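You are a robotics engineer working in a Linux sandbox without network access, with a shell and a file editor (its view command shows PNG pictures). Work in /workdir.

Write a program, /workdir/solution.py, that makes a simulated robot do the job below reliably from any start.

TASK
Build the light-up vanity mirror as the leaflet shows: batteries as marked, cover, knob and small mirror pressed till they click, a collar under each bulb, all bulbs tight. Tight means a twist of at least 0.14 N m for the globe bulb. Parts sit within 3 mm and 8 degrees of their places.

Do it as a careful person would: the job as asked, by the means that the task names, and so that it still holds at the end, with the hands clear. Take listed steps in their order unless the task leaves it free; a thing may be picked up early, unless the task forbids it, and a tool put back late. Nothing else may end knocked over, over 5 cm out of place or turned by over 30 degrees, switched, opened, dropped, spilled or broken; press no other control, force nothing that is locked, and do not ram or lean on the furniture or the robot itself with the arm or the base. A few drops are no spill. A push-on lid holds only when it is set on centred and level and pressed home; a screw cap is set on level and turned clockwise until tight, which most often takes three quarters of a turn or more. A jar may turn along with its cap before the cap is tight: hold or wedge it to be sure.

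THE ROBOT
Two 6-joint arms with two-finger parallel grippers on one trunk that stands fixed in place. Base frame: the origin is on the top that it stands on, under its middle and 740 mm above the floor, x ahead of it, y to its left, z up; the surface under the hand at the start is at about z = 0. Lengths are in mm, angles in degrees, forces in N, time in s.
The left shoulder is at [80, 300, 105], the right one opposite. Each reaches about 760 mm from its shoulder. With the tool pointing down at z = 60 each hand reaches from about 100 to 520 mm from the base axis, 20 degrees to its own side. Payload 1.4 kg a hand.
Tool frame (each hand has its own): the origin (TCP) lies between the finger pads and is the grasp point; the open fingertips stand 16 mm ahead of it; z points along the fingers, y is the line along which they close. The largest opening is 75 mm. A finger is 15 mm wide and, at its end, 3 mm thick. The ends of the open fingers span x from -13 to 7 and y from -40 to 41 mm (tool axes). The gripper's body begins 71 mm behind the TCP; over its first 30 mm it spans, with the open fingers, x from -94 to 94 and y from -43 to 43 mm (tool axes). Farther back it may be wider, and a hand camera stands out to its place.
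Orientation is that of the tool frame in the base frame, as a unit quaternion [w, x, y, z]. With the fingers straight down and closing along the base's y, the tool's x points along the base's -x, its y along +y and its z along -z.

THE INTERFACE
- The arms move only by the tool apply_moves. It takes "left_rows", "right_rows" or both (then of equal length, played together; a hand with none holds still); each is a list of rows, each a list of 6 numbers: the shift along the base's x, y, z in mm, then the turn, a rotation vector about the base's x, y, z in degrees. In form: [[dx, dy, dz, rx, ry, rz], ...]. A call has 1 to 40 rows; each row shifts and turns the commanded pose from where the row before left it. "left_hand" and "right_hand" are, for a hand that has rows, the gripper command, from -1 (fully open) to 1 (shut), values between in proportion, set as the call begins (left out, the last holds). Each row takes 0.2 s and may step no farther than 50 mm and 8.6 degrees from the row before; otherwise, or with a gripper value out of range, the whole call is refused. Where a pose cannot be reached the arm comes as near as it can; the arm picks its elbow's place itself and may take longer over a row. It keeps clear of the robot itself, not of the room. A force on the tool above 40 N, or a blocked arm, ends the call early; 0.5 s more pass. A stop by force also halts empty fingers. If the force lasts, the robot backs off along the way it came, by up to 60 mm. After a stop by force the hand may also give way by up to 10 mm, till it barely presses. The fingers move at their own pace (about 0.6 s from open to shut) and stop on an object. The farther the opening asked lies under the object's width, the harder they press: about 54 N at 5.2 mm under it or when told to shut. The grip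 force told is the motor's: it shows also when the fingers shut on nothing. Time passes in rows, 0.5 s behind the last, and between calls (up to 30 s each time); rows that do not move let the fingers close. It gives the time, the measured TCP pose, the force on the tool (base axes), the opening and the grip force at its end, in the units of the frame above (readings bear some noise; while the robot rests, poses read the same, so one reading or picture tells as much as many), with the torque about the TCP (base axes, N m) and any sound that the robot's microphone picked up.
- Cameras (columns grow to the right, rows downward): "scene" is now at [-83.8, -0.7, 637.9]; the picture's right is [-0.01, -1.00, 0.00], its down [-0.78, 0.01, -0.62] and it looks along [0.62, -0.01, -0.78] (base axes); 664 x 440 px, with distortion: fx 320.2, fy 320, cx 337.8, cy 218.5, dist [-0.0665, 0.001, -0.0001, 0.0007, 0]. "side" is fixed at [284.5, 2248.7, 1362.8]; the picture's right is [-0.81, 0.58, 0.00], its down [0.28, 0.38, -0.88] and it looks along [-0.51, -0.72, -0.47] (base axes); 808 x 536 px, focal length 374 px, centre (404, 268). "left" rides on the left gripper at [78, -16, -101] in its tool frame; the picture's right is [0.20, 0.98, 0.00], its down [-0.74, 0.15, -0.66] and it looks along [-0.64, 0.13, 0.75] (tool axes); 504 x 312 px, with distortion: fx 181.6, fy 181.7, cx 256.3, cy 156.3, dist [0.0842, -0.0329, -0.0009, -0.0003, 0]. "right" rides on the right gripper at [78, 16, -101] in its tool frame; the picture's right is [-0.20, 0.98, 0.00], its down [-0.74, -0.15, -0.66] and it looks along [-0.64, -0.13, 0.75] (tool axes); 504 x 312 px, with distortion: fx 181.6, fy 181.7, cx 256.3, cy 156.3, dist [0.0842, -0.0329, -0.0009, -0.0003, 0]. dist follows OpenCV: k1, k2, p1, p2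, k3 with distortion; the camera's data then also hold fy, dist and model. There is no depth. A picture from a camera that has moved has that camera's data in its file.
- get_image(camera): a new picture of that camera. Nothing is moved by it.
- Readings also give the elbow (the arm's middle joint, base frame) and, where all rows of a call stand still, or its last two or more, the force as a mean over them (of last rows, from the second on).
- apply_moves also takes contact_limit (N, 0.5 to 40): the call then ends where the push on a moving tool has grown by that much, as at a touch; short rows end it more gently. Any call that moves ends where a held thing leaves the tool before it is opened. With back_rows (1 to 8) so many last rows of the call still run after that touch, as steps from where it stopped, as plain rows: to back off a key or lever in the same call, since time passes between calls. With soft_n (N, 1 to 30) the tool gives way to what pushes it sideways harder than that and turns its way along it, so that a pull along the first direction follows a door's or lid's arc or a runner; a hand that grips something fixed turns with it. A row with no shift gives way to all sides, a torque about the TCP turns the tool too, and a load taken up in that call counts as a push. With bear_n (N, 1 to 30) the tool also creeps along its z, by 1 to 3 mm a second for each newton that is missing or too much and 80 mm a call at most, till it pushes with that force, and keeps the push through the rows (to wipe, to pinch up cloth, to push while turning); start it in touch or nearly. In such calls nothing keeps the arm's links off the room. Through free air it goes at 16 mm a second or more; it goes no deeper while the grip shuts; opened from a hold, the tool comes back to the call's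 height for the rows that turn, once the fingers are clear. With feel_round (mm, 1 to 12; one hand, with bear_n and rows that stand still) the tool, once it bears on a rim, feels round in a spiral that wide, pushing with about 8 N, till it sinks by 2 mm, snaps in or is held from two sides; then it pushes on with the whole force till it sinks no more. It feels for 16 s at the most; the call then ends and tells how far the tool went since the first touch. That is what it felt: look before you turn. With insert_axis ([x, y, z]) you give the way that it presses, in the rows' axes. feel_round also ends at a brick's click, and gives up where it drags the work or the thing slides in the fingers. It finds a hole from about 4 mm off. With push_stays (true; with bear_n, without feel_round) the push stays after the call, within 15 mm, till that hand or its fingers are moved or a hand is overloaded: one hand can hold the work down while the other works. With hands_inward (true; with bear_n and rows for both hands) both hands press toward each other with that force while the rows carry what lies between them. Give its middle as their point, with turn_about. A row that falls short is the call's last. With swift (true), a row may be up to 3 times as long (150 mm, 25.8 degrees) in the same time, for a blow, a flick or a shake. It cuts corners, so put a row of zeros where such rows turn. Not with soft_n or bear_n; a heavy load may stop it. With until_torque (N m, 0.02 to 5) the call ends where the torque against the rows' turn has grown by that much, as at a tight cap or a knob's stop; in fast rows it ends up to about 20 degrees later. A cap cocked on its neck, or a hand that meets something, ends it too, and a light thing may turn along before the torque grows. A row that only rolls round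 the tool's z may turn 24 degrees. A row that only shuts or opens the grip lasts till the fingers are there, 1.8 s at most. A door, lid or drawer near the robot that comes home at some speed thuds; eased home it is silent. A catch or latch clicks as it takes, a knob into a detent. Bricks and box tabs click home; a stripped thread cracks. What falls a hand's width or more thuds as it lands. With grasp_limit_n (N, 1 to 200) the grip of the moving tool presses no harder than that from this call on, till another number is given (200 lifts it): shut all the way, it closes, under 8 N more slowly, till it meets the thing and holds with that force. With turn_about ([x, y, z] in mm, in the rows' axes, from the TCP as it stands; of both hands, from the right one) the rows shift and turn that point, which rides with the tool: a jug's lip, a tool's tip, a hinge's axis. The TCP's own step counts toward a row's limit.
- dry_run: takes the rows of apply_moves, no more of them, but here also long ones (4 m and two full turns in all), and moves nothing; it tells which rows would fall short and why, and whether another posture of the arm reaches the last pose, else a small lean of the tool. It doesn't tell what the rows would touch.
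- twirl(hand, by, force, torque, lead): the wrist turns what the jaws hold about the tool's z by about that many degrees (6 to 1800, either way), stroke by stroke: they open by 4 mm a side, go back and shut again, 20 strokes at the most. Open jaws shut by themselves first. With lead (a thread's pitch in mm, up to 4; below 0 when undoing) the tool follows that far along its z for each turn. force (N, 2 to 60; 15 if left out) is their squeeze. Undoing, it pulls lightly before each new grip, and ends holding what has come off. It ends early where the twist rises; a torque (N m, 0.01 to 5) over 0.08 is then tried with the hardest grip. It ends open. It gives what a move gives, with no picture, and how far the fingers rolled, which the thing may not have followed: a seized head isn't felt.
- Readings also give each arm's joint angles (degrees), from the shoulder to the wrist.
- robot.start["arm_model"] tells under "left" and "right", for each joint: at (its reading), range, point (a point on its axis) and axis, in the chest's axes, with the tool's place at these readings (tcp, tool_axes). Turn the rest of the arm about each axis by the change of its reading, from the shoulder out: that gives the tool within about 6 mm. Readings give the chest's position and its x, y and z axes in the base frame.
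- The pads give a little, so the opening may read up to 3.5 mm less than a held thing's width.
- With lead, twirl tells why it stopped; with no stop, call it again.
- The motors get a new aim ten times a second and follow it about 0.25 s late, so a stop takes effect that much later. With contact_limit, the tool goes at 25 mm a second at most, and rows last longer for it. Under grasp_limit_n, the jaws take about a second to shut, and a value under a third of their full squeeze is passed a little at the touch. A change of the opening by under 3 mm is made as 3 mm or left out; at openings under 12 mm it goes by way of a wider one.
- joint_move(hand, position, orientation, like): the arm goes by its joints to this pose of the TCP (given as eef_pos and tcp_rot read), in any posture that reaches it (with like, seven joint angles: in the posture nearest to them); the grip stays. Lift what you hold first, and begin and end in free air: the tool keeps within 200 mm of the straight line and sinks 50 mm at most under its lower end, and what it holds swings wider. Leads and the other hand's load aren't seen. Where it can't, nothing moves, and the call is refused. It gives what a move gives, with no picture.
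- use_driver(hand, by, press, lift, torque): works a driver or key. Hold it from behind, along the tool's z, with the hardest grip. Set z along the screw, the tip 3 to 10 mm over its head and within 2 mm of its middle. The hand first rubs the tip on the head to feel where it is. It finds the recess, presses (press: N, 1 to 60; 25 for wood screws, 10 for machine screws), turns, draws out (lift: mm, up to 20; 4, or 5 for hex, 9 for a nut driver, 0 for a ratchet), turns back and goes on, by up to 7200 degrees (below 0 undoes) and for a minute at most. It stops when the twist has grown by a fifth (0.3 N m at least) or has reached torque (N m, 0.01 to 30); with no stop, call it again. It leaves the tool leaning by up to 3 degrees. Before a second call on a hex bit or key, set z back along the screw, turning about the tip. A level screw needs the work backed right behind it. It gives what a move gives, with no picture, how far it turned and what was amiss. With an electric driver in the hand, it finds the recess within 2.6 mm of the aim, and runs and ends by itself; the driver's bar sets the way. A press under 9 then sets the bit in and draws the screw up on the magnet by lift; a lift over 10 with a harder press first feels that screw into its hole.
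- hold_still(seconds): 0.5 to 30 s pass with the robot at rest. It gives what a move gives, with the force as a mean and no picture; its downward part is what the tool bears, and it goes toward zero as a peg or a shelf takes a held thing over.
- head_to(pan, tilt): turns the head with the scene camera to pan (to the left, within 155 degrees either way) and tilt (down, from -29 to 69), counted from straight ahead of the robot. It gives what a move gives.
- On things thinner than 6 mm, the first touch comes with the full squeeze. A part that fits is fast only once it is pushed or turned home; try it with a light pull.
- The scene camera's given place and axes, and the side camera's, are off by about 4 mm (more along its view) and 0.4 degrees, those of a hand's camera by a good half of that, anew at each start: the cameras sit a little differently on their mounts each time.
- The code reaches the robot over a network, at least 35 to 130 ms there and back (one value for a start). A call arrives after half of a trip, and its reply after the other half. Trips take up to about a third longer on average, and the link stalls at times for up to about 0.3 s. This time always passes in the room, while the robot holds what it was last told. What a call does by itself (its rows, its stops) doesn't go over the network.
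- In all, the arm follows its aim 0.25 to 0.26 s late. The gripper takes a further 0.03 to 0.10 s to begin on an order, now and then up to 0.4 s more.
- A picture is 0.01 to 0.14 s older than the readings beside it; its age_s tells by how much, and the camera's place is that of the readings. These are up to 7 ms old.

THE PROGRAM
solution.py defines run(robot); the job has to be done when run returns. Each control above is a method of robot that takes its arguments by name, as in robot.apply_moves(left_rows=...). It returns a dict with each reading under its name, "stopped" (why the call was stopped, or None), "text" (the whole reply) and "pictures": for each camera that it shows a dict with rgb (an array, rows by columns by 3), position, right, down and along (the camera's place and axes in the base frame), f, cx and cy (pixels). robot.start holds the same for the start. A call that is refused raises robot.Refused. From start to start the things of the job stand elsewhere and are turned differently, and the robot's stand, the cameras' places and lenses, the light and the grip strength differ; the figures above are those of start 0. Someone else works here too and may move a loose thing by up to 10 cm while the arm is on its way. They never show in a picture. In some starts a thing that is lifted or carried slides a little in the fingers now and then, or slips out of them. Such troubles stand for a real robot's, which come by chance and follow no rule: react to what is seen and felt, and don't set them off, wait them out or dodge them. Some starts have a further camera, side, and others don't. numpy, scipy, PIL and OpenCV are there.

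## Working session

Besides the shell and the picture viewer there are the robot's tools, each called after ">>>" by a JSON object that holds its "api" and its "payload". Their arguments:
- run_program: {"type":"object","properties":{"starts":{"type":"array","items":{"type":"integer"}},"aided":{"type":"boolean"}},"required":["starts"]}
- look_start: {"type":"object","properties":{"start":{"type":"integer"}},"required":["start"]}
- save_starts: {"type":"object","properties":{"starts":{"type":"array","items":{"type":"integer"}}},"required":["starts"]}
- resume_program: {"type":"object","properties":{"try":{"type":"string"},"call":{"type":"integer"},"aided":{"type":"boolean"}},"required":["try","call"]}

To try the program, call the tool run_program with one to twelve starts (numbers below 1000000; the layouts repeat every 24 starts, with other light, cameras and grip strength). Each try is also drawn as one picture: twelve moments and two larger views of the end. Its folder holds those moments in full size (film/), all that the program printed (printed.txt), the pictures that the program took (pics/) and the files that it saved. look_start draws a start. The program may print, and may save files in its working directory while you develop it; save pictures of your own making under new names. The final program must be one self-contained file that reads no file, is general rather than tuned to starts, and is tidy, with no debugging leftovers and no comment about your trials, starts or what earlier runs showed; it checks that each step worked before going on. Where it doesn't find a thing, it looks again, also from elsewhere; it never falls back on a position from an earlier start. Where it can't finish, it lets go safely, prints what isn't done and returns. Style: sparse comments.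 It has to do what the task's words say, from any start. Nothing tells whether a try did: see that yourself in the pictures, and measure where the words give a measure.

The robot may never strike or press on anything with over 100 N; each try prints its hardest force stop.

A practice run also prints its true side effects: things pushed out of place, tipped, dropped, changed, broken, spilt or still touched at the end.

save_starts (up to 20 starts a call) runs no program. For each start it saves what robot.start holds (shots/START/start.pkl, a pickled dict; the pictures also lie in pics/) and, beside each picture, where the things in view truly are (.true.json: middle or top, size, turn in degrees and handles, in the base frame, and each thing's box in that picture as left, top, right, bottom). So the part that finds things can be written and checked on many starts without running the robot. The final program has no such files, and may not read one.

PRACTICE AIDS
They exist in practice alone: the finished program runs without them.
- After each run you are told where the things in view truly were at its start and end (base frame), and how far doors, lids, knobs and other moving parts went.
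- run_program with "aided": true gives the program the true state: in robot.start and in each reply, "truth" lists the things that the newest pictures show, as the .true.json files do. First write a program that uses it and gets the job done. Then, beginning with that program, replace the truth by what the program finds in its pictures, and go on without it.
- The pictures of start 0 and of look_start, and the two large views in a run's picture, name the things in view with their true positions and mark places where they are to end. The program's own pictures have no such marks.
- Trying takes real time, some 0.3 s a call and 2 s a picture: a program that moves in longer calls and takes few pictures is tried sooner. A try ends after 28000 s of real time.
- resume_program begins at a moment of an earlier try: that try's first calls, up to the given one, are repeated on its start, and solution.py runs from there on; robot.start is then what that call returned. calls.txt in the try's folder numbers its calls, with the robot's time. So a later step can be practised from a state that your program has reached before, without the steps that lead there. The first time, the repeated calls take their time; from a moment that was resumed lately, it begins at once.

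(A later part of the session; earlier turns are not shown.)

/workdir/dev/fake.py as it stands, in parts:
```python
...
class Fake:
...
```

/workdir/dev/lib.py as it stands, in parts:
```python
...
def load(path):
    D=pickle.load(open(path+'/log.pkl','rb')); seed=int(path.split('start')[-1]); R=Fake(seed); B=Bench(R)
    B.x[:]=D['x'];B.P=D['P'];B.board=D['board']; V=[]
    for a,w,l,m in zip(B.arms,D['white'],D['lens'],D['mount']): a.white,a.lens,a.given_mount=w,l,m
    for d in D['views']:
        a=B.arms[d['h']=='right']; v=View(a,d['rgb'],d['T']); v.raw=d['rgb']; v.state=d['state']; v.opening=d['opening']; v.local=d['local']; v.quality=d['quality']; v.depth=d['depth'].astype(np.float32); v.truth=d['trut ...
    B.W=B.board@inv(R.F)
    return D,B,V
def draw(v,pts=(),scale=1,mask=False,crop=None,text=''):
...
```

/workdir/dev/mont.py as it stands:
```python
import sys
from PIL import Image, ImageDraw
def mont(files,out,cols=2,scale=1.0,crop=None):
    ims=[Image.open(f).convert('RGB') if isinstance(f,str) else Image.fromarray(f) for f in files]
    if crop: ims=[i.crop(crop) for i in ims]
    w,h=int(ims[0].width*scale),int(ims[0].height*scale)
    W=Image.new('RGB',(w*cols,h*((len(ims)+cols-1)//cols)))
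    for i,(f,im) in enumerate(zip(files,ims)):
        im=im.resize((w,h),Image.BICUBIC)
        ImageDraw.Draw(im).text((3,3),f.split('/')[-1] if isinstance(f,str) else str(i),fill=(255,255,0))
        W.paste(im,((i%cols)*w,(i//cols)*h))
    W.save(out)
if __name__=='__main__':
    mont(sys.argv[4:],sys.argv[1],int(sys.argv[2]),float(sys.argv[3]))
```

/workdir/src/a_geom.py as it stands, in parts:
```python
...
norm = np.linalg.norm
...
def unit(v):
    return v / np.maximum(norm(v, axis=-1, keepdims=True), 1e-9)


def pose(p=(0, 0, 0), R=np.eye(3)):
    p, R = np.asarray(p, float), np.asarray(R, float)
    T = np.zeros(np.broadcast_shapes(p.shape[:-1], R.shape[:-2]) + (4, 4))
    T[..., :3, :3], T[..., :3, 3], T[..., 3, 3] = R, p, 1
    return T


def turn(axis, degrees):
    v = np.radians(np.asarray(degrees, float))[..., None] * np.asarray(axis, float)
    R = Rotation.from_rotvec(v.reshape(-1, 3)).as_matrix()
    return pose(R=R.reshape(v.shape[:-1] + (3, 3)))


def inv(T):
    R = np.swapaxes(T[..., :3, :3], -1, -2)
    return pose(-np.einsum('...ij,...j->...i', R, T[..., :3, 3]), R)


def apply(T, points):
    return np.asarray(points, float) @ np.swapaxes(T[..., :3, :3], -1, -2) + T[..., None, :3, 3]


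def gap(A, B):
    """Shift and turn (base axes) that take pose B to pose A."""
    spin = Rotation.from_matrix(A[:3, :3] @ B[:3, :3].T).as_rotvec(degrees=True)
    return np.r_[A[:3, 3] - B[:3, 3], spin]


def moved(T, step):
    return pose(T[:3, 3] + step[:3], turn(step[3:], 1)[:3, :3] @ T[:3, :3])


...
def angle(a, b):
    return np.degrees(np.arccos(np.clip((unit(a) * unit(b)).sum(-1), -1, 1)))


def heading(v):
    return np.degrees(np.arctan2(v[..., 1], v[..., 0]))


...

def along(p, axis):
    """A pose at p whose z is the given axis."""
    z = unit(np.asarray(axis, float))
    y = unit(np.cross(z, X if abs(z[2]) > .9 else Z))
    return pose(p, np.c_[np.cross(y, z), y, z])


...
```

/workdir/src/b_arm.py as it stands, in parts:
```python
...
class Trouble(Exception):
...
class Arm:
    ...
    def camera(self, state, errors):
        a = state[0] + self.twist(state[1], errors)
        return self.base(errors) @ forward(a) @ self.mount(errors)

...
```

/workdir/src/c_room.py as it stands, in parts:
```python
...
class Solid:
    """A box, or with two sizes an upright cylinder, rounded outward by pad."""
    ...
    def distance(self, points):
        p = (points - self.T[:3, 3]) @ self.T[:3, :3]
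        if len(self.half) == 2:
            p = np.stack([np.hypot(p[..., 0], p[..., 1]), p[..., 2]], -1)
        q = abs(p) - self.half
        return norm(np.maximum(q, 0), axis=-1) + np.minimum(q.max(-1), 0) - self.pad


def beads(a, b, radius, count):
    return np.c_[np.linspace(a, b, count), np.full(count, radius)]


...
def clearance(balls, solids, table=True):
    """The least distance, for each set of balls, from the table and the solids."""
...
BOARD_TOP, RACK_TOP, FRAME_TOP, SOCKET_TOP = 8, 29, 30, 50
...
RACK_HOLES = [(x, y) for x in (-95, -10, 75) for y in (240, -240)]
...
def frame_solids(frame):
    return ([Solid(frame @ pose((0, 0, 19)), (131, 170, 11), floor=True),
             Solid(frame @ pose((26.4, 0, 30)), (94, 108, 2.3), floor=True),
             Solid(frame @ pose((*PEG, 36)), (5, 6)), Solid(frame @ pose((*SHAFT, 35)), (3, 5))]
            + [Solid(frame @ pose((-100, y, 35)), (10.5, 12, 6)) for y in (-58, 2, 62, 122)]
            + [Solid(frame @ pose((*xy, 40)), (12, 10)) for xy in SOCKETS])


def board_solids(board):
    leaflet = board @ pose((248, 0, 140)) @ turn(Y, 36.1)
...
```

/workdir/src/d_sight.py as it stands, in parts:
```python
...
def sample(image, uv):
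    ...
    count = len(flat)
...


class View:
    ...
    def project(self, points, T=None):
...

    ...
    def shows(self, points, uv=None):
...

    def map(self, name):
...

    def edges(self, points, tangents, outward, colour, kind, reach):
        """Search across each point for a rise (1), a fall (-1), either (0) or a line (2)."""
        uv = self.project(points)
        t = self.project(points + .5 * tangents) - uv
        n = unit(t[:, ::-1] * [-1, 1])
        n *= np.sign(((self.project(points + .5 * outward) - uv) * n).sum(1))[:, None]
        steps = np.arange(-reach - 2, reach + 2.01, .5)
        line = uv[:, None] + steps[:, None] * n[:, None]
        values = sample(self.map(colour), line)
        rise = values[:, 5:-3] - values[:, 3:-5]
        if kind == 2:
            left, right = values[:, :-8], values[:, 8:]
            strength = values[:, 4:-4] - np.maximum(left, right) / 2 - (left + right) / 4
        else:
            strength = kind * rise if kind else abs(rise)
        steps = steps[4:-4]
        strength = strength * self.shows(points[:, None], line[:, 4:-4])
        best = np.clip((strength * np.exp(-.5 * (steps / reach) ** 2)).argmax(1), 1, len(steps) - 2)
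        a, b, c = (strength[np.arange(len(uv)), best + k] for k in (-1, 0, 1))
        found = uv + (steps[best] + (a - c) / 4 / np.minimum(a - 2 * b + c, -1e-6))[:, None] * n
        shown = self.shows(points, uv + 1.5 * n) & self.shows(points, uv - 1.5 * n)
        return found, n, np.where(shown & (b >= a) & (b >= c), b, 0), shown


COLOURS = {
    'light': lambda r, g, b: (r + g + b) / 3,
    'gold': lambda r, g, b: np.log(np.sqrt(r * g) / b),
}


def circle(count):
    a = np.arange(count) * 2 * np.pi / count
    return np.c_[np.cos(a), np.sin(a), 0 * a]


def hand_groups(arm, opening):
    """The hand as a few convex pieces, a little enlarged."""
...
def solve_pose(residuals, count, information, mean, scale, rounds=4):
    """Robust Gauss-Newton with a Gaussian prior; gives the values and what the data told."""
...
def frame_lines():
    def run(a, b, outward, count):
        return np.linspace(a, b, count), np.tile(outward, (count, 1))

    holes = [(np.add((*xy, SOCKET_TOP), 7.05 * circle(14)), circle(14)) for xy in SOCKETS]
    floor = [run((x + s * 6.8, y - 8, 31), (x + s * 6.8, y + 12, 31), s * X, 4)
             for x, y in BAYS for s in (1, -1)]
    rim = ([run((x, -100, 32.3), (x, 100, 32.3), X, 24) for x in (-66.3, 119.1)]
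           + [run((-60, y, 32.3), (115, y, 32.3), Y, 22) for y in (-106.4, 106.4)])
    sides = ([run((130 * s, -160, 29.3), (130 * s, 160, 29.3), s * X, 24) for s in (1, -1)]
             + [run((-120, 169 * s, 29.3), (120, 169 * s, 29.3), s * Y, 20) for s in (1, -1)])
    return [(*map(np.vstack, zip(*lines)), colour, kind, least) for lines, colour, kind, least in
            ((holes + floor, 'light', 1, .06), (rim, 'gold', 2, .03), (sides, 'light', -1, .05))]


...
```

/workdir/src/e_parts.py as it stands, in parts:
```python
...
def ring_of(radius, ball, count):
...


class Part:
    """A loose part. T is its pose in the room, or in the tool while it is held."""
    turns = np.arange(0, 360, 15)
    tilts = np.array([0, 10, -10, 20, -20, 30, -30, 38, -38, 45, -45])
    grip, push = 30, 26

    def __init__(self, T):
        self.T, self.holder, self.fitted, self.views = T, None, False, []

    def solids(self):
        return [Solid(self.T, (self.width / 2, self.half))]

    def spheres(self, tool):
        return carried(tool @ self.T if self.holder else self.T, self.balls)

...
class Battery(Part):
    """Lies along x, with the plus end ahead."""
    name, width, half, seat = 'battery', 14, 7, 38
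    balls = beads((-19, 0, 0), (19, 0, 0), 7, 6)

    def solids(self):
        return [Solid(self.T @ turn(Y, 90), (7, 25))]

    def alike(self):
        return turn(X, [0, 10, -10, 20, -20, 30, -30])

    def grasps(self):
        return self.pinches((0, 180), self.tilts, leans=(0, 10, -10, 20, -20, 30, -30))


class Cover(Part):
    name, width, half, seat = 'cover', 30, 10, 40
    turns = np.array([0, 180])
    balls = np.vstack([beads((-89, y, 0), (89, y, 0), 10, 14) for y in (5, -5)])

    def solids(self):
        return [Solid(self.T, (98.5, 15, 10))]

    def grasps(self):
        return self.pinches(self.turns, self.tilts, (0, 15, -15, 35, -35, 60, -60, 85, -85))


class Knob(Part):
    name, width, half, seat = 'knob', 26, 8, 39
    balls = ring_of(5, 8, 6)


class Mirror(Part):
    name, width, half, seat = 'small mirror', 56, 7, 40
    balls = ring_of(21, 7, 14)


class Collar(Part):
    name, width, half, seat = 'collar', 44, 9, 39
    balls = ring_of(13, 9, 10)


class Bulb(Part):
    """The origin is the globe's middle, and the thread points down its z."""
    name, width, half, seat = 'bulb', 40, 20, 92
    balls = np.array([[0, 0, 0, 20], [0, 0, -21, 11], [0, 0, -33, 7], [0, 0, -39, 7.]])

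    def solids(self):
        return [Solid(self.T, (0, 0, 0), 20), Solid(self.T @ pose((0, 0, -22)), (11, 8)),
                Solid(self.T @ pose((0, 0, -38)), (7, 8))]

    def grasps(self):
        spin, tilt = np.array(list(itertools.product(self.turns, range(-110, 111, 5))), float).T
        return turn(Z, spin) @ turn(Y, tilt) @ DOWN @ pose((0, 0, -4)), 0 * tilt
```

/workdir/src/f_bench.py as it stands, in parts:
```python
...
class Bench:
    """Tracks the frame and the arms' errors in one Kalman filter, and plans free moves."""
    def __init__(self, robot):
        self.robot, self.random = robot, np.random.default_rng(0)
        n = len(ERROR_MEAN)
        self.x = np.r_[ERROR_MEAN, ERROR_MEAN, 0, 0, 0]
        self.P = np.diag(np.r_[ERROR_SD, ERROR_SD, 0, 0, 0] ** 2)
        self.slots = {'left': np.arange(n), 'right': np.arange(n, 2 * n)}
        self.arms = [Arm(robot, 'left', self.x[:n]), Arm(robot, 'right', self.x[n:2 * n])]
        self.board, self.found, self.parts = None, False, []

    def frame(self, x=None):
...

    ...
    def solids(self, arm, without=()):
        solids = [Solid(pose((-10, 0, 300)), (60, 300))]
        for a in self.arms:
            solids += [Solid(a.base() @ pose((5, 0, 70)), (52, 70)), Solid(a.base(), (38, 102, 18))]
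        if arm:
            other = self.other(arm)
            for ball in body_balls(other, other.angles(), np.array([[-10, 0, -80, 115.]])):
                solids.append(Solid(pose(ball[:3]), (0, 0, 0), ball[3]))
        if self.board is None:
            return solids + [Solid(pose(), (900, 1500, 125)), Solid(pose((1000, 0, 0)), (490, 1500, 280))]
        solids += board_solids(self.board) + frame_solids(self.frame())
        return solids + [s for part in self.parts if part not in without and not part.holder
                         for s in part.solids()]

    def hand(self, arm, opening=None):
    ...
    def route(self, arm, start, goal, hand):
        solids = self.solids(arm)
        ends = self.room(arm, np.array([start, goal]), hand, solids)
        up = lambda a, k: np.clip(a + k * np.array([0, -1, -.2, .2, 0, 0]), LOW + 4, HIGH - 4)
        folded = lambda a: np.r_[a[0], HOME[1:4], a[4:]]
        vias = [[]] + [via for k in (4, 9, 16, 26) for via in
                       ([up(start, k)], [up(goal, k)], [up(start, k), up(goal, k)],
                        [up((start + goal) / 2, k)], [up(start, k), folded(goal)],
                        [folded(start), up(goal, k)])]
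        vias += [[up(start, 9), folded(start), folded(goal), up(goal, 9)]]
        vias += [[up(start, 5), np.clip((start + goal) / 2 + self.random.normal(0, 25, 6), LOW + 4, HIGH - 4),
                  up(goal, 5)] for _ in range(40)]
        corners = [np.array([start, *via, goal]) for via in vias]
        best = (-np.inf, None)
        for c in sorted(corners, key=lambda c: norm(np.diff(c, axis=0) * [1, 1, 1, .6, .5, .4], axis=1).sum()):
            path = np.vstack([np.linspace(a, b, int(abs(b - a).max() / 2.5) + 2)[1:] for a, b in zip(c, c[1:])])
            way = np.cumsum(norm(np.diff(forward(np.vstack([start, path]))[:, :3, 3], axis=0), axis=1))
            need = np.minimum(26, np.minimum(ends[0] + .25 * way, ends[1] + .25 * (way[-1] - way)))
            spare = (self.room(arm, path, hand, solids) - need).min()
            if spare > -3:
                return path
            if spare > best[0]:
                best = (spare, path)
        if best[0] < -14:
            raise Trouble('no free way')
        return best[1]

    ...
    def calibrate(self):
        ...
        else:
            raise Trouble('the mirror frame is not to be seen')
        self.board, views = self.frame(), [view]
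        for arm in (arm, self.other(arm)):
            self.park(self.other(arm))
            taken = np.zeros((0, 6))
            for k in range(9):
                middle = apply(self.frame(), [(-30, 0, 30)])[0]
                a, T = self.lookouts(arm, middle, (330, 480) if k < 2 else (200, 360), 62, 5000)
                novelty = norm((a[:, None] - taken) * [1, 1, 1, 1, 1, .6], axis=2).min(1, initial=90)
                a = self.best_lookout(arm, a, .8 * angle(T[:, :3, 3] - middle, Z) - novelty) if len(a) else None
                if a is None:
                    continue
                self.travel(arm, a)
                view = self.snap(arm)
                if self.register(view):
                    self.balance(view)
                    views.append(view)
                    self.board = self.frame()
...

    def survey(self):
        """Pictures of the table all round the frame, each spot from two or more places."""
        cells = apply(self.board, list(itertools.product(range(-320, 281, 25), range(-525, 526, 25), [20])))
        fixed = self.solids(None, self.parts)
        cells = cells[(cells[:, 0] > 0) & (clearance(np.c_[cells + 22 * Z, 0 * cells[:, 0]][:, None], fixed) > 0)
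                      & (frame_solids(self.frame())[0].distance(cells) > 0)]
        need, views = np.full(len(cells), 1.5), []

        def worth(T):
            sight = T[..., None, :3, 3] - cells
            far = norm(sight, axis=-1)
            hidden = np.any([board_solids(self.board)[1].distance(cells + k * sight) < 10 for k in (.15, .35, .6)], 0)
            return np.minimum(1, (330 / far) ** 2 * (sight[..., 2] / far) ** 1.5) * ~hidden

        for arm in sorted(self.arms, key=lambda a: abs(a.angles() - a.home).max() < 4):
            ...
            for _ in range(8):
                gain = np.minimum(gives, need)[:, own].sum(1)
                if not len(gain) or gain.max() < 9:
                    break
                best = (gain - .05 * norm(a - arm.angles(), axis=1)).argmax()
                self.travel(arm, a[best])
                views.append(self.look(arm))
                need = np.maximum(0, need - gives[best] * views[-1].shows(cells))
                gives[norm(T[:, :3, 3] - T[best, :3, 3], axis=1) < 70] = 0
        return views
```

View /workdir/v/a.png

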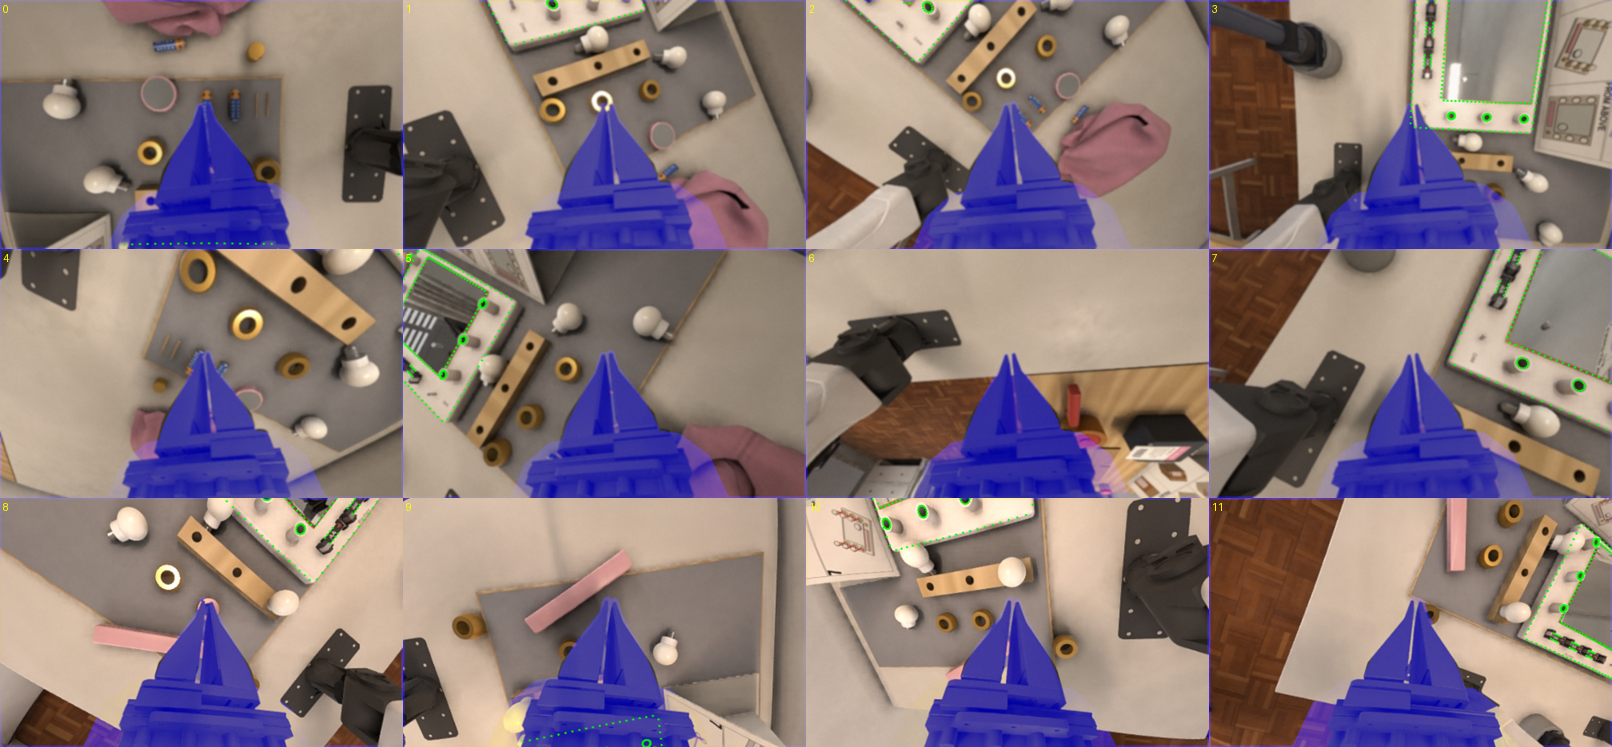

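```bash
cd /workdir; cat > dev/t1.py <<'E'
exec(open('dev/lib.py').read())
ims=[]
for s,ks in ((5,(9,10,11)),(18,(0,6,7,8,9,10))):
    D,B,V=load(f'runs/011_start{s}')
    for k in ks:
        v=V[k]; pts=[]
        if v.local is not None: v.T=B.frame()@v.local
        for points,outward,colour,kind,least in FRAME_LINES:
            P=apply(B.frame(),points);O=outward@B.frame()[:3,:3].T
            found,n,st,shown=v.edges(P,np.cross(O,Z),O,colour,kind,2)
            if kind==-1: shown&=((v.T[:3,3]-P)*O).sum(1)<-10
            r=((found-v.project(P))*n).sum(1); good=shown&(st>least)
            pts+=[(P[good&(abs(r)<.5)],(0,255,0)),(P[good&(abs(r)>=.5)],(0,120,255)),(P[shown&~good],(255,0,0))]
        ims.append(draw(v,pts))
mont(ims,'v/a.png',3,1)
E
python3 dev/t1.py
```

```text
(no output)
```

View /workdir/v/a.png

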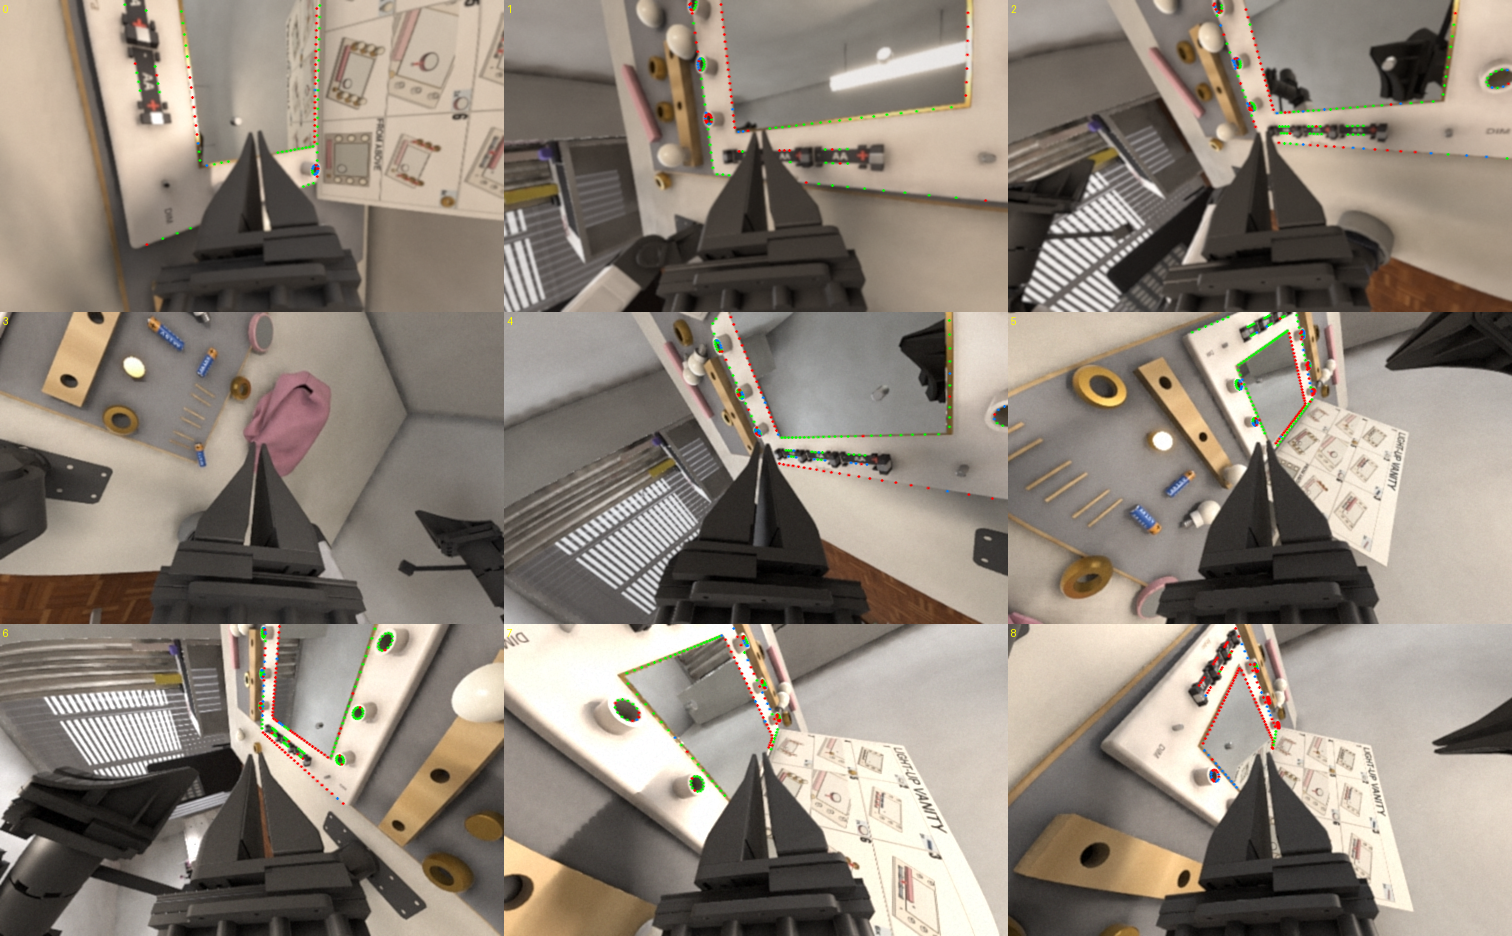

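```bash
cd /workdir; python3 - <<'E'
s=open('/workdir/src/f_bench.py').read()
s=s.replace("""        solids += board_solids(self.board) + frame_solids(self.frame())
""","""        solids += board_solids(self.board) + frame_solids(self.frame())
        if arm and not self.surveyed:
            solids.append(Solid(pose(), (900, 1500, 90)))
""")
s=s.replace("self.board, self.found, self.parts = None, False, []","self.board, self.surveyed, self.parts = None, False, []")
s=s.replace("(330, 480) if k < 2 else (200, 360), 62, 5000)","(340, 520) if k < 2 else (220, 420), 58, 6000)")
s=s.replace(".8 * angle(T[:, :3, 3] - middle, Z) - novelty)",".025 * angle(T[:, :3, 3] - middle, Z) ** 2 - novelty)")
s=s.replace("""< 70] = 0
        return views""","""< 70] = 0
        self.surveyed = True
        return views""")
s=s.replace("            raise Trouble('no free way')","            print(start,goal,ends,best[0]); raise Trouble('no free way')")
open('/workdir/src/f_bench.py','w').write(s)
s=open('/workdir/src/d_sight.py').read()
s=s.replace("'light': lambda r, g, b: (r + g + b) / 3,","'light': lambda r, g, b: (r + g + b) / 3 / np.percentile(g[::4, ::4], 90),")
open('/workdir/src/d_sight.py','w').write(s)
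E
cat > dev/t1.py <<'E'
exec(open('dev/lib.py').read())
for s in range(24):
    t=time.time(); R=Fake(s); B=Bench(R)
    try: V=B.calibrate(); V2=B.survey()
    except Trouble as e: print(s,e); continue
    print(s,int(R.clock),R.pics,"".join(v.arm.name[0] for v in V),end=' | ')
E
python3 dev/t1.py
```

```text
0 149 27 llllllrrrrrr | 1 147 25 llllllrrrrrr | 2 155 24 llllllrrrrrr | 3 156 28 llllllrrrrrr | 4 144 26 llllllrrrrrr | 5 126 26 llllllrrrrrr | 6 144 26 llllllrrrrrr | 7 135 27 llllllrrrrrr | 8 120 25 llllllrrrrrr | 9 143 26 llllllrrrrrr | 10 152 28 llllllrrrrrr | 11 136 27 llllllrrrrrr | 12 134 26 llllllrrrrrr | 13 136 24 llllllrrrrrr | 14 140 26 llllllrrrrrr | 15 145 27 llllllrrrrrr | 16 152 27 llllllrrrrrr | 17 131 24 llllllrrrrrr | 18 144 23 llllllrrrrrr | 19 141 27 llllllrrrrrr | 20 147 28 llllllrrrrrr | 21 148 27 llllllrrrrrr | 22 154 26 llllllrrrrrr | 23 124 23 llllllrrrrrr | 
```

```bash
cd /workdir; cat >> dev/lib.py <<'E'
def truths(V):
    out={}
    for v in V:
        for t in (v.truth['things'] if isinstance(v.truth,dict) else v.truth or []):
            if 'centre' in t: out.setdefault((t['name'],tuple(t['centre'])),t)
    return list(out.values())
E
cat > dev/t1.py <<'E'
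exec(open('dev/lib.py').read())
ims=[]
for s in (2,5):
    D,B,V=load(f'runs/011_start{s}')
    T=truths(V); print(s,len(T),set(t['name'] for t in T))
    for t in T:
        if t['name'] in('mirror frame','craft board','leaflet','pink pyjama shorts'): continue
        c=apply(B.W,[t['centre']])[0]
        vs=[v for v in V[12:] if v.shows(c+25*circle(8)).all()]
        if not vs: print('unseen',t); continue
        v=min(vs,key=lambda v:norm(v.T[:3,3]-c))
        if t['name']!='bulb collar' or len(ims)%2: ims.append(draw(v,[(c[None],(255,0,0))],4,crop=(c,90),text=f"{t['name'][:9]} {t['yaw']:.0f} {t['tilt']} n{len(vs)}"))
mont(ims,'v/a.png',8,1)
E
python3 dev/t1.py
```

```text
2 22 {'globe bulb', 'pink pyjama shorts', 'dimmer knob', 'mirror frame', 'battery', 'leaflet', 'magnifying mirror', 'craft board', 'battery cover', 'bulb collar'}
5 18 {'globe bulb', 'dimmer knob', 'battery', 'magnifying mirror', 'battery cover', 'bulb collar'}
```

View /workdir/v/a.png

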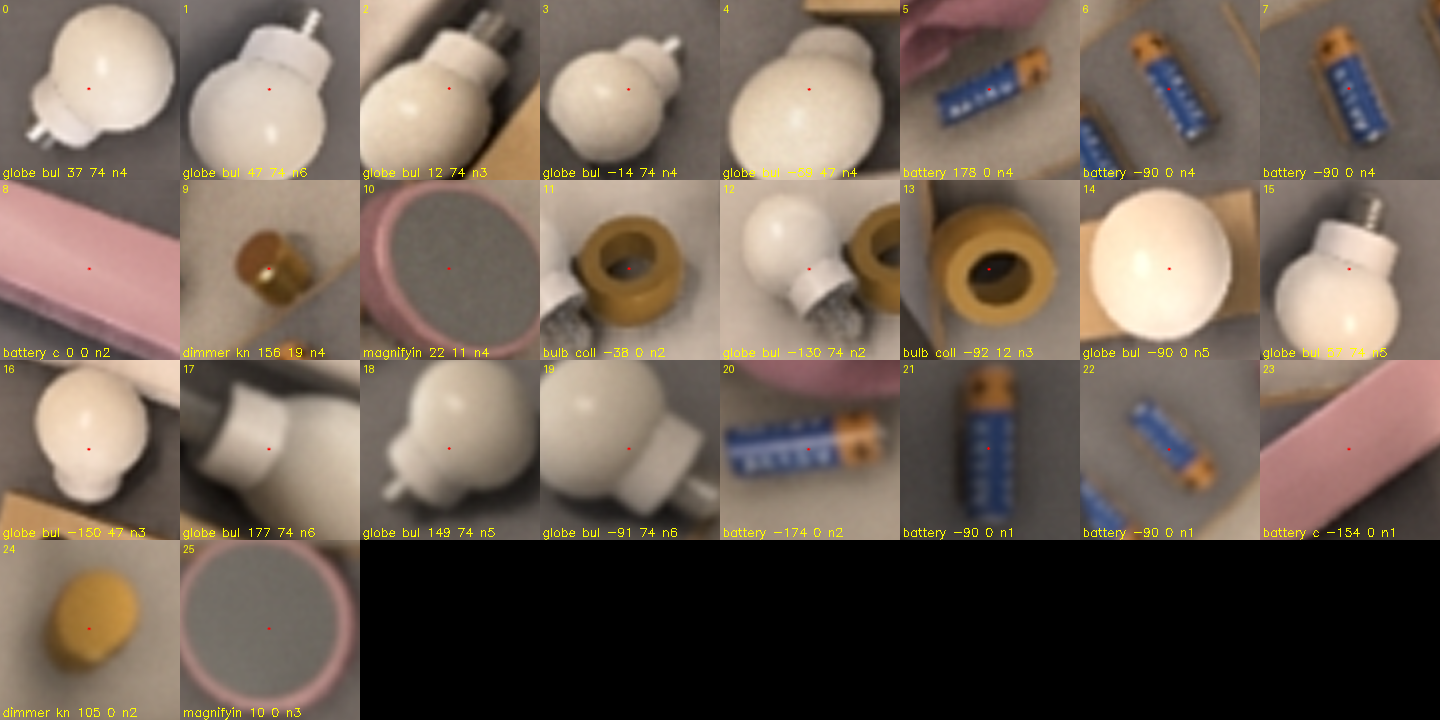

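```bash
cd /workdir; python3 - <<'E'
s=open('/workdir/src/d_sight.py').read()
s=s.replace("""            strength = kind * rise if kind else abs(rise)""","""            strength = kind * rise if kind else norm(rise, axis=-1)""")
s=s.replace("""COLOURS = {
    'light': lambda r, g, b: (r + g + b) / 3 / np.percentile(g[::4, ::4], 90),
    'gold': lambda r, g, b: np.log(np.sqrt(r * g) / b),
}
""","""def exposure(g):
    return np.percentile(g[::4, ::4], 90)


COLOURS = {
    'light': lambda r, g, b: (r + g + b) / 3 / exposure(g),
    'tones': lambda r, g, b: np.dstack([(r + g + b) / 3, 2 * (r - g), 1.5 * (g - b)]) / exposure(g),
    'warm': lambda r, g, b: np.log(np.sqrt(r * g) / b),
    'gold': lambda r, g, b: np.clip(np.log(g / b) / .35 - .3, 0, 1),
    'pink': lambda r, g, b: np.clip((np.log(r / g) - .9 * np.log(g / b)) / .11 - .4, 0, 1),
    'blue': lambda r, g, b: np.clip(np.log(b / r) / .4 - .3, 0, 1),
    'white': lambda r, g, b: (np.clip(g / exposure(g) / .2 - 2.2, 0, 1)
                              * np.clip(2 - np.hypot(np.log(r / g), np.log(g / b)) / .12, 0, 1)),
    'slope': lambda r, g, b: np.dstack(np.gradient(cv2.GaussianBlur((r + g + b) / 3 / exposure(g), (0, 0), .7))[::-1]),
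}
""")
s=s.replace("(rim, 'gold', 2, .03)","(rim, 'warm', 2, .03)")
s=s.replace("""def circle(count):
    a = np.arange(count) * 2 * np.pi / count
    return np.c_[np.cos(a), np.sin(a), 0 * a]


""","")
open('/workdir/src/d_sight.py','w').write(s)
s=open('/workdir/src/a_geom.py').read()
s=s.replace("""def along(p""","""def circle(count):
    a = np.arange(count) * 2 * np.pi / count
    return np.c_[np.cos(a), np.sin(a), 0 * a]


def along(p""")
open('/workdir/src/a_geom.py','w').write(s)
s=open('/workdir/src/c_room.py').read()
s=s.replace("""

def beads(""","""
    def outline(self, eye):
        \"\"\"Points, tangents and outward normals of the silhouette seen from eye.\"\"\"
        e = (eye - self.T[:3, 3]) @ self.T[:3, :3]
        if not self.half.any():
            out, k = circle(36) @ along(e, e)[:3, :3].T, self.pad / norm(e)
            rows = [(self.pad * (k * unit(e) + np.sqrt(1 - k * k) * out), np.cross(out, unit(e)), out)]
        elif len(self.half) == 2:
            (r, h), rows = self.half, []
            out = circle(int(r + 12))
            for s in (1, -1):
                o = out[(out @ e > r) != (s * e[2] > h)]
                rows.append((r * o + s * h * Z, np.cross(o, Z), unit(o + s * Z)))
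                if norm(e[:2]) > r:
                    o = turn(Z, heading(e) + s * np.degrees(np.arccos(r / norm(e[:2]))))[:3, 0]
                    p = np.linspace(r * o - .8 * h * Z, r * o + .8 * h * Z, int(h / 2) + 1)
                    rows.append((p, 0 * p + Z, 0 * p + o))
        else:
            rows = []
            for (i, j, k), s, t in itertools.product(((0, 1, 2), (1, 2, 0), (2, 0, 1)), (1, -1), (1, -1)):
                if (s * e[j] > self.half[j]) != (t * e[k] > self.half[k]):
                    out, run = s * np.eye(3)[j] + t * np.eye(3)[k], np.eye(3)[i]
                    p = out * self.half + np.linspace(-run, run, int(self.half[i] / 4) + 3) * (self.half[i] - 3)
                    rows.append((p, 0 * p + run, 0 * p + unit(out)))
        p, tangents, outward = map(np.vstack, zip(*rows))
        return apply(self.T, p), tangents @ self.T[:3, :3].T, outward @ self.T[:3, :3].T


def beads(""",1)
s+='''

def support(board, frame, points):
    """The height of what a thing at these points would rest on."""
    b, f = abs(apply(inv(board @ pose((105, 0, 0))), points)), abs(apply(inv(frame), points))
    height = np.where((b[..., 0] < 250) & (b[..., 1] < 440), BOARD_TOP, 0.)
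    return np.where((f[..., 0] < 131) & (f[..., 1] < 170), FRAME_TOP, height)
'''
open('/workdir/src/c_room.py','w').write(s)
s=open('/workdir/src/e_parts.py').read()
s=s.replace("""    def solids(self):
        return [Solid(self.T, (self.width / 2, self.half))]
""","""    def solids(self, T=None):
        T = self.T if T is None else T
        return [Solid(T @ s.T, s.half, s.pad) for s in self.shape]

    def outline(self, T, eye):
        solids, rows = self.solids(T), []
        for solid in solids:
            p, tangents, outward = solid.outline(eye)
            ray = p + unit(eye - p) * np.arange(-12, 46, 4)[:, None, None]
            clear = np.all([(s.distance(ray) > -.5).all(0) for s in solids if s is not solid] + [p[:, 0] < np.inf], 0)
            rows.append((p[clear], tangents[clear], outward[clear]))
        for radius in self.rings:
            out = circle(24) @ T[:3, :3].T
            rows.append((apply(T, radius * circle(24) + self.half * Z), np.cross(out, T[:3, 2]), out))
        return tuple(map(np.vstack, zip(*rows)))
""")
s=s.replace("    grip, push = 30, 26\n","    grip, push, count, rings, yaws = 30, 26, 1, (), (0,)\n")
s=s.replace("""    def solids(self):
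        return [Solid(self.T @ turn(Y, 90), (7, 25))]

""","")
s=s.replace("""    def solids(self):
        return [Solid(self.T, (98.5, 15, 10))]

""","")
s=s.replace("""    def solids(self):
        return [Solid(self.T, (0, 0, 0), 20), Solid(self.T @ pose((0, 0, -22)), (11, 8)),
                Solid(self.T @ pose((0, 0, -38)), (7, 8))]

""","")
s=s.replace("""    balls = beads((-19, 0, 0), (19, 0, 0), 7, 6)
""","""    count, yaws = 3, range(0, 360, 15)
    shape = [Solid(turn(Y, 90), (7, 25))]
    balls = beads((-19, 0, 0), (19, 0, 0), 7, 6)
    marks = [('blue', .7, spots((-19, -11, -3, 5), (-2, 2), 3)), ('gold', .3, spots((16, 20), (-2, 2), 3)),
             ('blue', -.5, spots((-18, -6, 6, 20), (-13, 13), 0)), ('blue', -.3, spots((-33, 20), (0,), 0))]
""")
s=s.replace("""    balls = np.vstack([beads((-89, y, 0), (89, y, 0), 10, 14) for y in (5, -5)])
""","""    yaws, shape = range(0, 180, 5), [Solid(pose(), (98.5, 15, 10))]
    balls = np.vstack([beads((-89, y, 0), (89, y, 0), 10, 14) for y in (5, -5)])
    marks = [('pink', 1, spots(np.linspace(-92, 92, 9), (-8, 8), 8)),
             ('pink', -.8, spots(np.linspace(-80, 80, 5), (-29, 29), 2)), ('pink', -.2, spots((-110, 110), (0,), 2))]
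""")
s=s.replace("""    balls = ring_of(5, 8, 6)
""","""    shape, balls = [Solid(pose(), (13, 8))], ring_of(5, 8, 6)
    marks = [('gold', 1, np.vstack([8 * circle(8), 3 * circle(3)]) + 4 * Z), ('gold', -.9, 22 * circle(12))]
""")
s=s.replace("""    balls = ring_of(21, 7, 14)
""","""    shape, balls, rings = [Solid(pose(), (28, 7))], ring_of(21, 7, 14), (25,)
    marks = [('pink', 1.3, 26.8 * circle(20) + 5 * Z), ('pink', -1, 15 * circle(8) + 7 * Z),
             ('pink', -.7, 38 * circle(12))]
""")
s=s.replace("""    balls = ring_of(13, 9, 10)
""","""    count, shape, balls, rings = 6, [Solid(pose(), (22, 9))], ring_of(13, 9, 10), (12.5,)
    marks = [('gold', 1, 17.5 * circle(14) + 7 * Z), ('gold', -.6, 32 * circle(12))]
""")
s=s.replace("""    balls = np.array([[0, 0, 0, 20], [0, 0, -21, 11], [0, 0, -33, 7], [0, 0, -39, 7.]])
""","""    count = 6
    shape = [Solid(pose(), (0, 0, 0), 20), Solid(pose((0, 0, -22.5)), (12, 6.5)), Solid(pose((0, 0, -36)), (6.8, 7))]
    balls = np.array([[0, 0, 0, 20], [0, 0, -20, 12], [0, 0, -33, 7], [0, 0, -39, 7.]])
    marks = [('white', 1, np.vstack([9 * circle(6), [(0, 0, 9), (0, 0, -9), (0, 0, -22)]]))]
""")
s=s.replace("""class Part:""","""def spots(xs, ys, z):
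    return np.array(list(itertools.product(xs, ys, [z])), float)


class Part:""")
open('/workdir/src/e_parts.py','w').write(s)
E
cat > src/e_pfind.py <<'E'


KINDS = (Battery, Cover, Mirror, Collar, Knob, Bulb)


# ------------------------------------------------------------ finding parts

def sharpness(view, centres):
    sight = view.T[:3, 3] - centres
    return np.minimum(2, (300 / norm(sight, axis=-1)) ** 2) * np.clip(unit(sight)[..., 2], .05, 1)


def pooled(views, centres, measure):
    """The mean over the views of a score, each weighted by how well it shows the spot."""
    total, weights = np.zeros(len(centres)), np.full(len(centres), .06)
    for view in views:
        weight = sharpness(view, centres)
        uv = view.project(centres)
        some = (weight > .12) & (uv > -30).all(1) & (uv < np.add(view.depth.shape[::-1], 30)).all(1)
        if some.any():
            score, share = measure(view, some)
            weight = weight[some] * np.clip(2 * share - .7, 0, 1)
            total[some] += weight * score
            weights[some] += weight
    return total / weights


def colour_scores(marks, T, views):
    def measure(view, some):
        score, share = 0, 1
        for colour, weight, points in marks:
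            p = apply(T[some], points)
            uv = view.project(p)
            seen = view.shows(p, uv)
            score = score + weight * (sample(view.map(colour), uv) * seen).sum(1) / (seen.sum(1) + 1e-6)
            share = np.minimum(share, seen.mean(1) + .2 * (weight < 0))
        return score, share
    return pooled(views, T[:, :3, 3], measure)


def slope_scores(view, p, outward):
    """How well the picture's slopes run across the outlines p."""
    uv = view.project(p)
    n = unit(view.project(p + outward) - uv)
    g, seen = sample(view.map('slope'), uv), view.shows(p, uv)
    across = (abs((g * n).sum(-1)) - abs(g[..., 0] * n[..., 1] - g[..., 1] * n[..., 0])) / (norm(g, axis=-1) + .015)
    return (across * seen).sum(-1) / (seen.sum(-1) + 1e-6), seen.mean(-1)


def globe_scores(centres, views):
    def measure(view, some):
        sight = unit(centres[some] - view.T[:3, 3])[:, None]
        u = unit(np.cross(sight, [1, .1, 0]))
        out = circle(18)[:, :1] * u + circle(18)[:, 1:2] * np.cross(sight, u)
        return slope_scores(view, centres[some, None] + 20 * out, out)
    return pooled(views, centres, measure)


def peaks(scores, centres, apart, count, least):
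    scores, found = scores.copy(), []
    while len(found) < count and len(scores) and scores.max() > least:
        found.append(scores.argmax())
        scores[norm(centres[:, :2] - centres[found[-1], :2], axis=1) < apart] = -9
    return found


def neck_pose(centre, views, floor):
    """The likeliest way for a bulb's neck to point from a globe at centre."""
    drops = [d for d in (-3, 16, 30, 43, 65) if abs(centre[2] - floor - max(20, 7 + 46 * np.sin(np.radians(d)))) < 11]
    ways = [(yaw, 90 - drop) for yaw in range(0, 360, 10) for drop in drops or [16]]
    if centre[2] - floor > 40:
        ways.append((0, 0))
    T = np.array([pose(centre) @ turn(Z, yaw) @ turn(Y, tilt) for yaw, tilt in ways])
    stations = np.array([(-19, 12), (-23, 12), (-27, 12), (-33, 6.8), (-37, 6.8), (-41, 6.8)])

    def measure(view, some):
        axis, sight = T[some, :3, 2], unit(centre - view.T[:3, 3])
        side = unit(np.cross(axis, sight))[:, None]
        out = np.concatenate([side * s + 0 * stations[:, :1] for s in (1, -1)], 1)
        p = centre + np.tile(axis[:, None] * stations[:, :1], (1, 2, 1)) + out * np.tile(stations[:, 1:], (2, 1))
        open_air = norm(np.cross(p - centre, sight), axis=-1) > 22
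        each, seen = slope_scores(view, p[..., None, :], out[..., None, :])
        return (each * open_air + .25 * ~open_air).mean(1), seen.mean(1)

    score = (pooled(views, T[:, :3, 3], measure)
             + .4 * colour_scores([('white', 1, spots((-6, 0, 6), (-6, 6), -24))], T, views))
    return T[score.argmax()]


def fit_part(part, T, views, mean, spread, reaches):
    """Fit the outline to the views; gives the pose and the share of the outline that is found."""
    information = np.diag(np.r_[np.power(spread, -2.), 10])
    for reach in reaches:
        data = []
        for view in views:
            p, tangents, outward = part.outline(T, view.T[:3, 3])
            found, n, strength, shown = view.edges(p, tangents, outward, 'tones', 0, reach)
            good = strength > .022
            data.append((view, apply(inv(T), p[good]), found[good], n[good], shown.sum()))

        def residuals(x):
            S = moved(T, x[:6])
            return np.concatenate([((v.project(apply(S, p)) - found) * n).sum(1) + x[6] for v, p, found, n, _ in data])

        x, told, r = solve_pose(residuals, 7, information, np.r_[gap(mean, T), 0], reach / 4, 2)
        T = moved(T, x[:6])
    return T, (abs(r) < .7).sum() / (sum(d[4] for d in data) + 8)


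def best_views(part, T, views, count):
    rim = apply(T, part.balls[:, :3])
    worth = [sharpness(v, T[:3, 3]) * v.shows(np.vstack([rim + 9 * d for d in (X, -X, Y, -Y)])).mean() ** 2 for v in views]
    return [views[i] for i in np.argsort(worth)[::-1][:count] if worth[i] > .08]
E
cat > src/f_find.py <<'E'

    def floor(self, points):
        return support(self.board, self.frame(), points)

    def settle(self, part, T, views, reaches):
        """Fit a resting part, trusting its support as far as that is level."""
        floors = self.floor(apply(T, part.balls[:, :3]) + 6 * circle(4)[:, None])
        level = np.ptp(floors) == 0
        if isinstance(part, Bulb):
            return fit_part(part, T, views, T, (9, 9, 5, 12, 12, 12), reaches)
        height = floors.mean() + part.half
        mean = pose((*T[:2, 3], height)) @ turn(Z, heading(T[:3, 0]))
        return fit_part(part, T, views, mean, (9, 9, 1.5, 1.5, 1.5, 9) if level else (9, 9, 4, 10, 10, 9), reaches)

    def candidates(self, kind, cells, views):
        rest = pose(cells + np.outer(self.floor(cells) + kind.half, Z))
        if kind is Bulb:
            holes = [p + 57 * Z for p in apply(self.board, [(*xy, 0) for xy in RACK_HOLES])
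                     if norm(cells - p, axis=1).min() < 15]
            p = np.vstack([rest[:, :3, 3], rest[:, :3, 3] + 13 * Z, *holes])
            p = p[colour_scores([('white', 1, 8 * circle(3))], pose(p), views) > .5]
            score = globe_scores(p, views)
            return [neck_pose(p[i], views, min(BOARD_TOP, self.floor(p[i]))) for i in peaks(score, p, 25, 12, .2)]
        if len(kind.yaws) > 1:
            middle = [(kind.marks[0][0], 1, np.array([(0, 0, kind.half / 2)]))]
            rest = rest[colour_scores(middle, rest, views) > .4]
            rest = rest[::1 + len(rest) // 1500]
            rest = (rest[:, None] @ turn(Z, kind.yaws)).reshape(-1, 4, 4)
        else:
            colour, _, points = kind.marks[0]
            rest = rest[colour_scores([(colour, 1, points[::4])], rest, views) > .15]
        score = colour_scores(kind.marks, rest, views)
        return [rest[i] for i in peaks(score, rest[:, :3, 3], 14, 2 * kind.count + 3, .25)]

    def detect(self, cells, views, kinds=KINDS):
        """All loose parts that the views show near the cells, best first."""
        fine = (cells[:, None] * [1, 1, 0] + spots(*[np.arange(-10.5, 11, 4.2)] * 2, 0)).reshape(-1, 3)
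        fixed = [s for s in self.solids(None, [p for p in self.parts if not p.fitted]) if not s.floor]
        found = []
        for kind in kinds:
            for T in self.candidates(kind, fine, views):
                part = kind(T)
                part.views = best_views(part, T, views, 4)
                if part.views:
                    part.T, share = self.settle(part, T, part.views, (3, 2, 2))
                    part.score = share * min(1, colour_scores(kind.marks, part.T[None], views)[0] + .25)
                    if clearance(part.spheres(None), fixed, False) > -4:
                        found.append(part)
        kept = []
        for part in sorted(found, key=lambda p: -p.score):
            if clearance(part.spheres(None), [s for p in kept for s in p.solids()], False) > -5:
                kept.append(part)
        return kept
E
python3 - <<'E'
s=open('/workdir/src/f_bench.py').read()
s=s.replace("""    def survey(self):
        \"\"\"Pictures of the table all round the frame, each spot from two or more places.\"\"\"
        cells = apply(self.board, list(itertools.product(range(-320, 281, 25), range(-525, 526, 25), [20])))
        fixed = self.solids(None, self.parts)
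        cells = cells[(cells[:, 0] > 0) & (clearance(np.c_[cells + 22 * Z, 0 * cells[:, 0]][:, None], fixed) > 0)
                      & (frame_solids(self.frame())[0].distance(cells) > 0)]
""","""    def cells(self, on_frame=False):
        cells = apply(self.board, spots(range(-320, 281, 25), range(-525, 526, 25), 20))
        free = clearance(np.c_[cells + 40 * Z, 0 * cells[:, 0]][:, None], self.solids(None, self.parts)) > 0
        return cells[free & (cells[:, 0] > 0) & (on_frame | (frame_solids(self.frame())[0].distance(cells) > 0))]

    def survey(self, cells):
        \"\"\"Pictures that show each of the cells from two or more places.\"\"\"
""")
open('/workdir/src/f_bench.py','w').write(s)
E
cat >> dev/lib.py <<'E'
NAMES={'globe bulb':'Bulb','dimmer knob':'Knob','battery':'Battery','magnifying mirror':'Mirror','battery cover':'Cover','bulb collar':'Collar'}
def centre(p,T=None):
    T=p.T if T is None else T
    return apply(T,[(0,0,-13 if isinstance(p,Bulb) else 0)])[0]
def compare(B,parts,T,verbose=False):
    T=[t for t in T if t['name'] in NAMES]; used=set(); rows=[]
    for p in parts:
        c=apply(inv(B.W),[centre(p)])[0]; m=[i for i,t in enumerate(T) if NAMES[t['name']]==type(p).__name__ and norm(c-t['centre'])<22]
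        if m:
            t=T[m[0]]; used.add(m[0]); rows.append((p,t,c-t['centre']))
            if verbose: print('  ',type(p).__name__.ljust(8),'%.2f'%p.score,c-t['centre'],'yaw',t['yaw'],'%.0f'%heading(p.T[:3,2] if isinstance(p,Bulb) else p.T[:3,0]),'tilt',t['tilt'],'%.0f'%angle(p.T[:3,2],Z),len(p.views))
        else: rows.append((p,None,c))
    return rows,[t for i,t in enumerate(T) if i not in used]
E
cat > dev/t1.py <<'E'
exec(open('dev/lib.py').read())
for s in (2,5):
    D,B,V=load(f'runs/011_start{s}')
    for v in V:
        v.T=B.frame()@v.local if v.local is not None else v.arm.camera(v.state,v.arm.errors)
    t=time.time(); parts=B.detect(B.cells(),V); print(s,time.time()-t)
    rows,miss=compare(B,parts,truths(V),True)
    print('false',[(type(p).__name__,round(p.score,2),c.round().tolist()) for p,t,c in rows if t is None],'\nmiss',miss)
E
python3 dev/t1.py
```

```text
Traceback (most recent call last):
  File "/workdir/dev/t1.py", line 1, in <module>
    exec(open('dev/lib.py').read())
    ~~~~^^^^^^^^^^^^^^^^^^^^^^^^^^^
  File "<string>", line 3, in <module>
  File "src/f_find.py", line 2
    def floor(self, points):
IndentationError: unexpected indent
```

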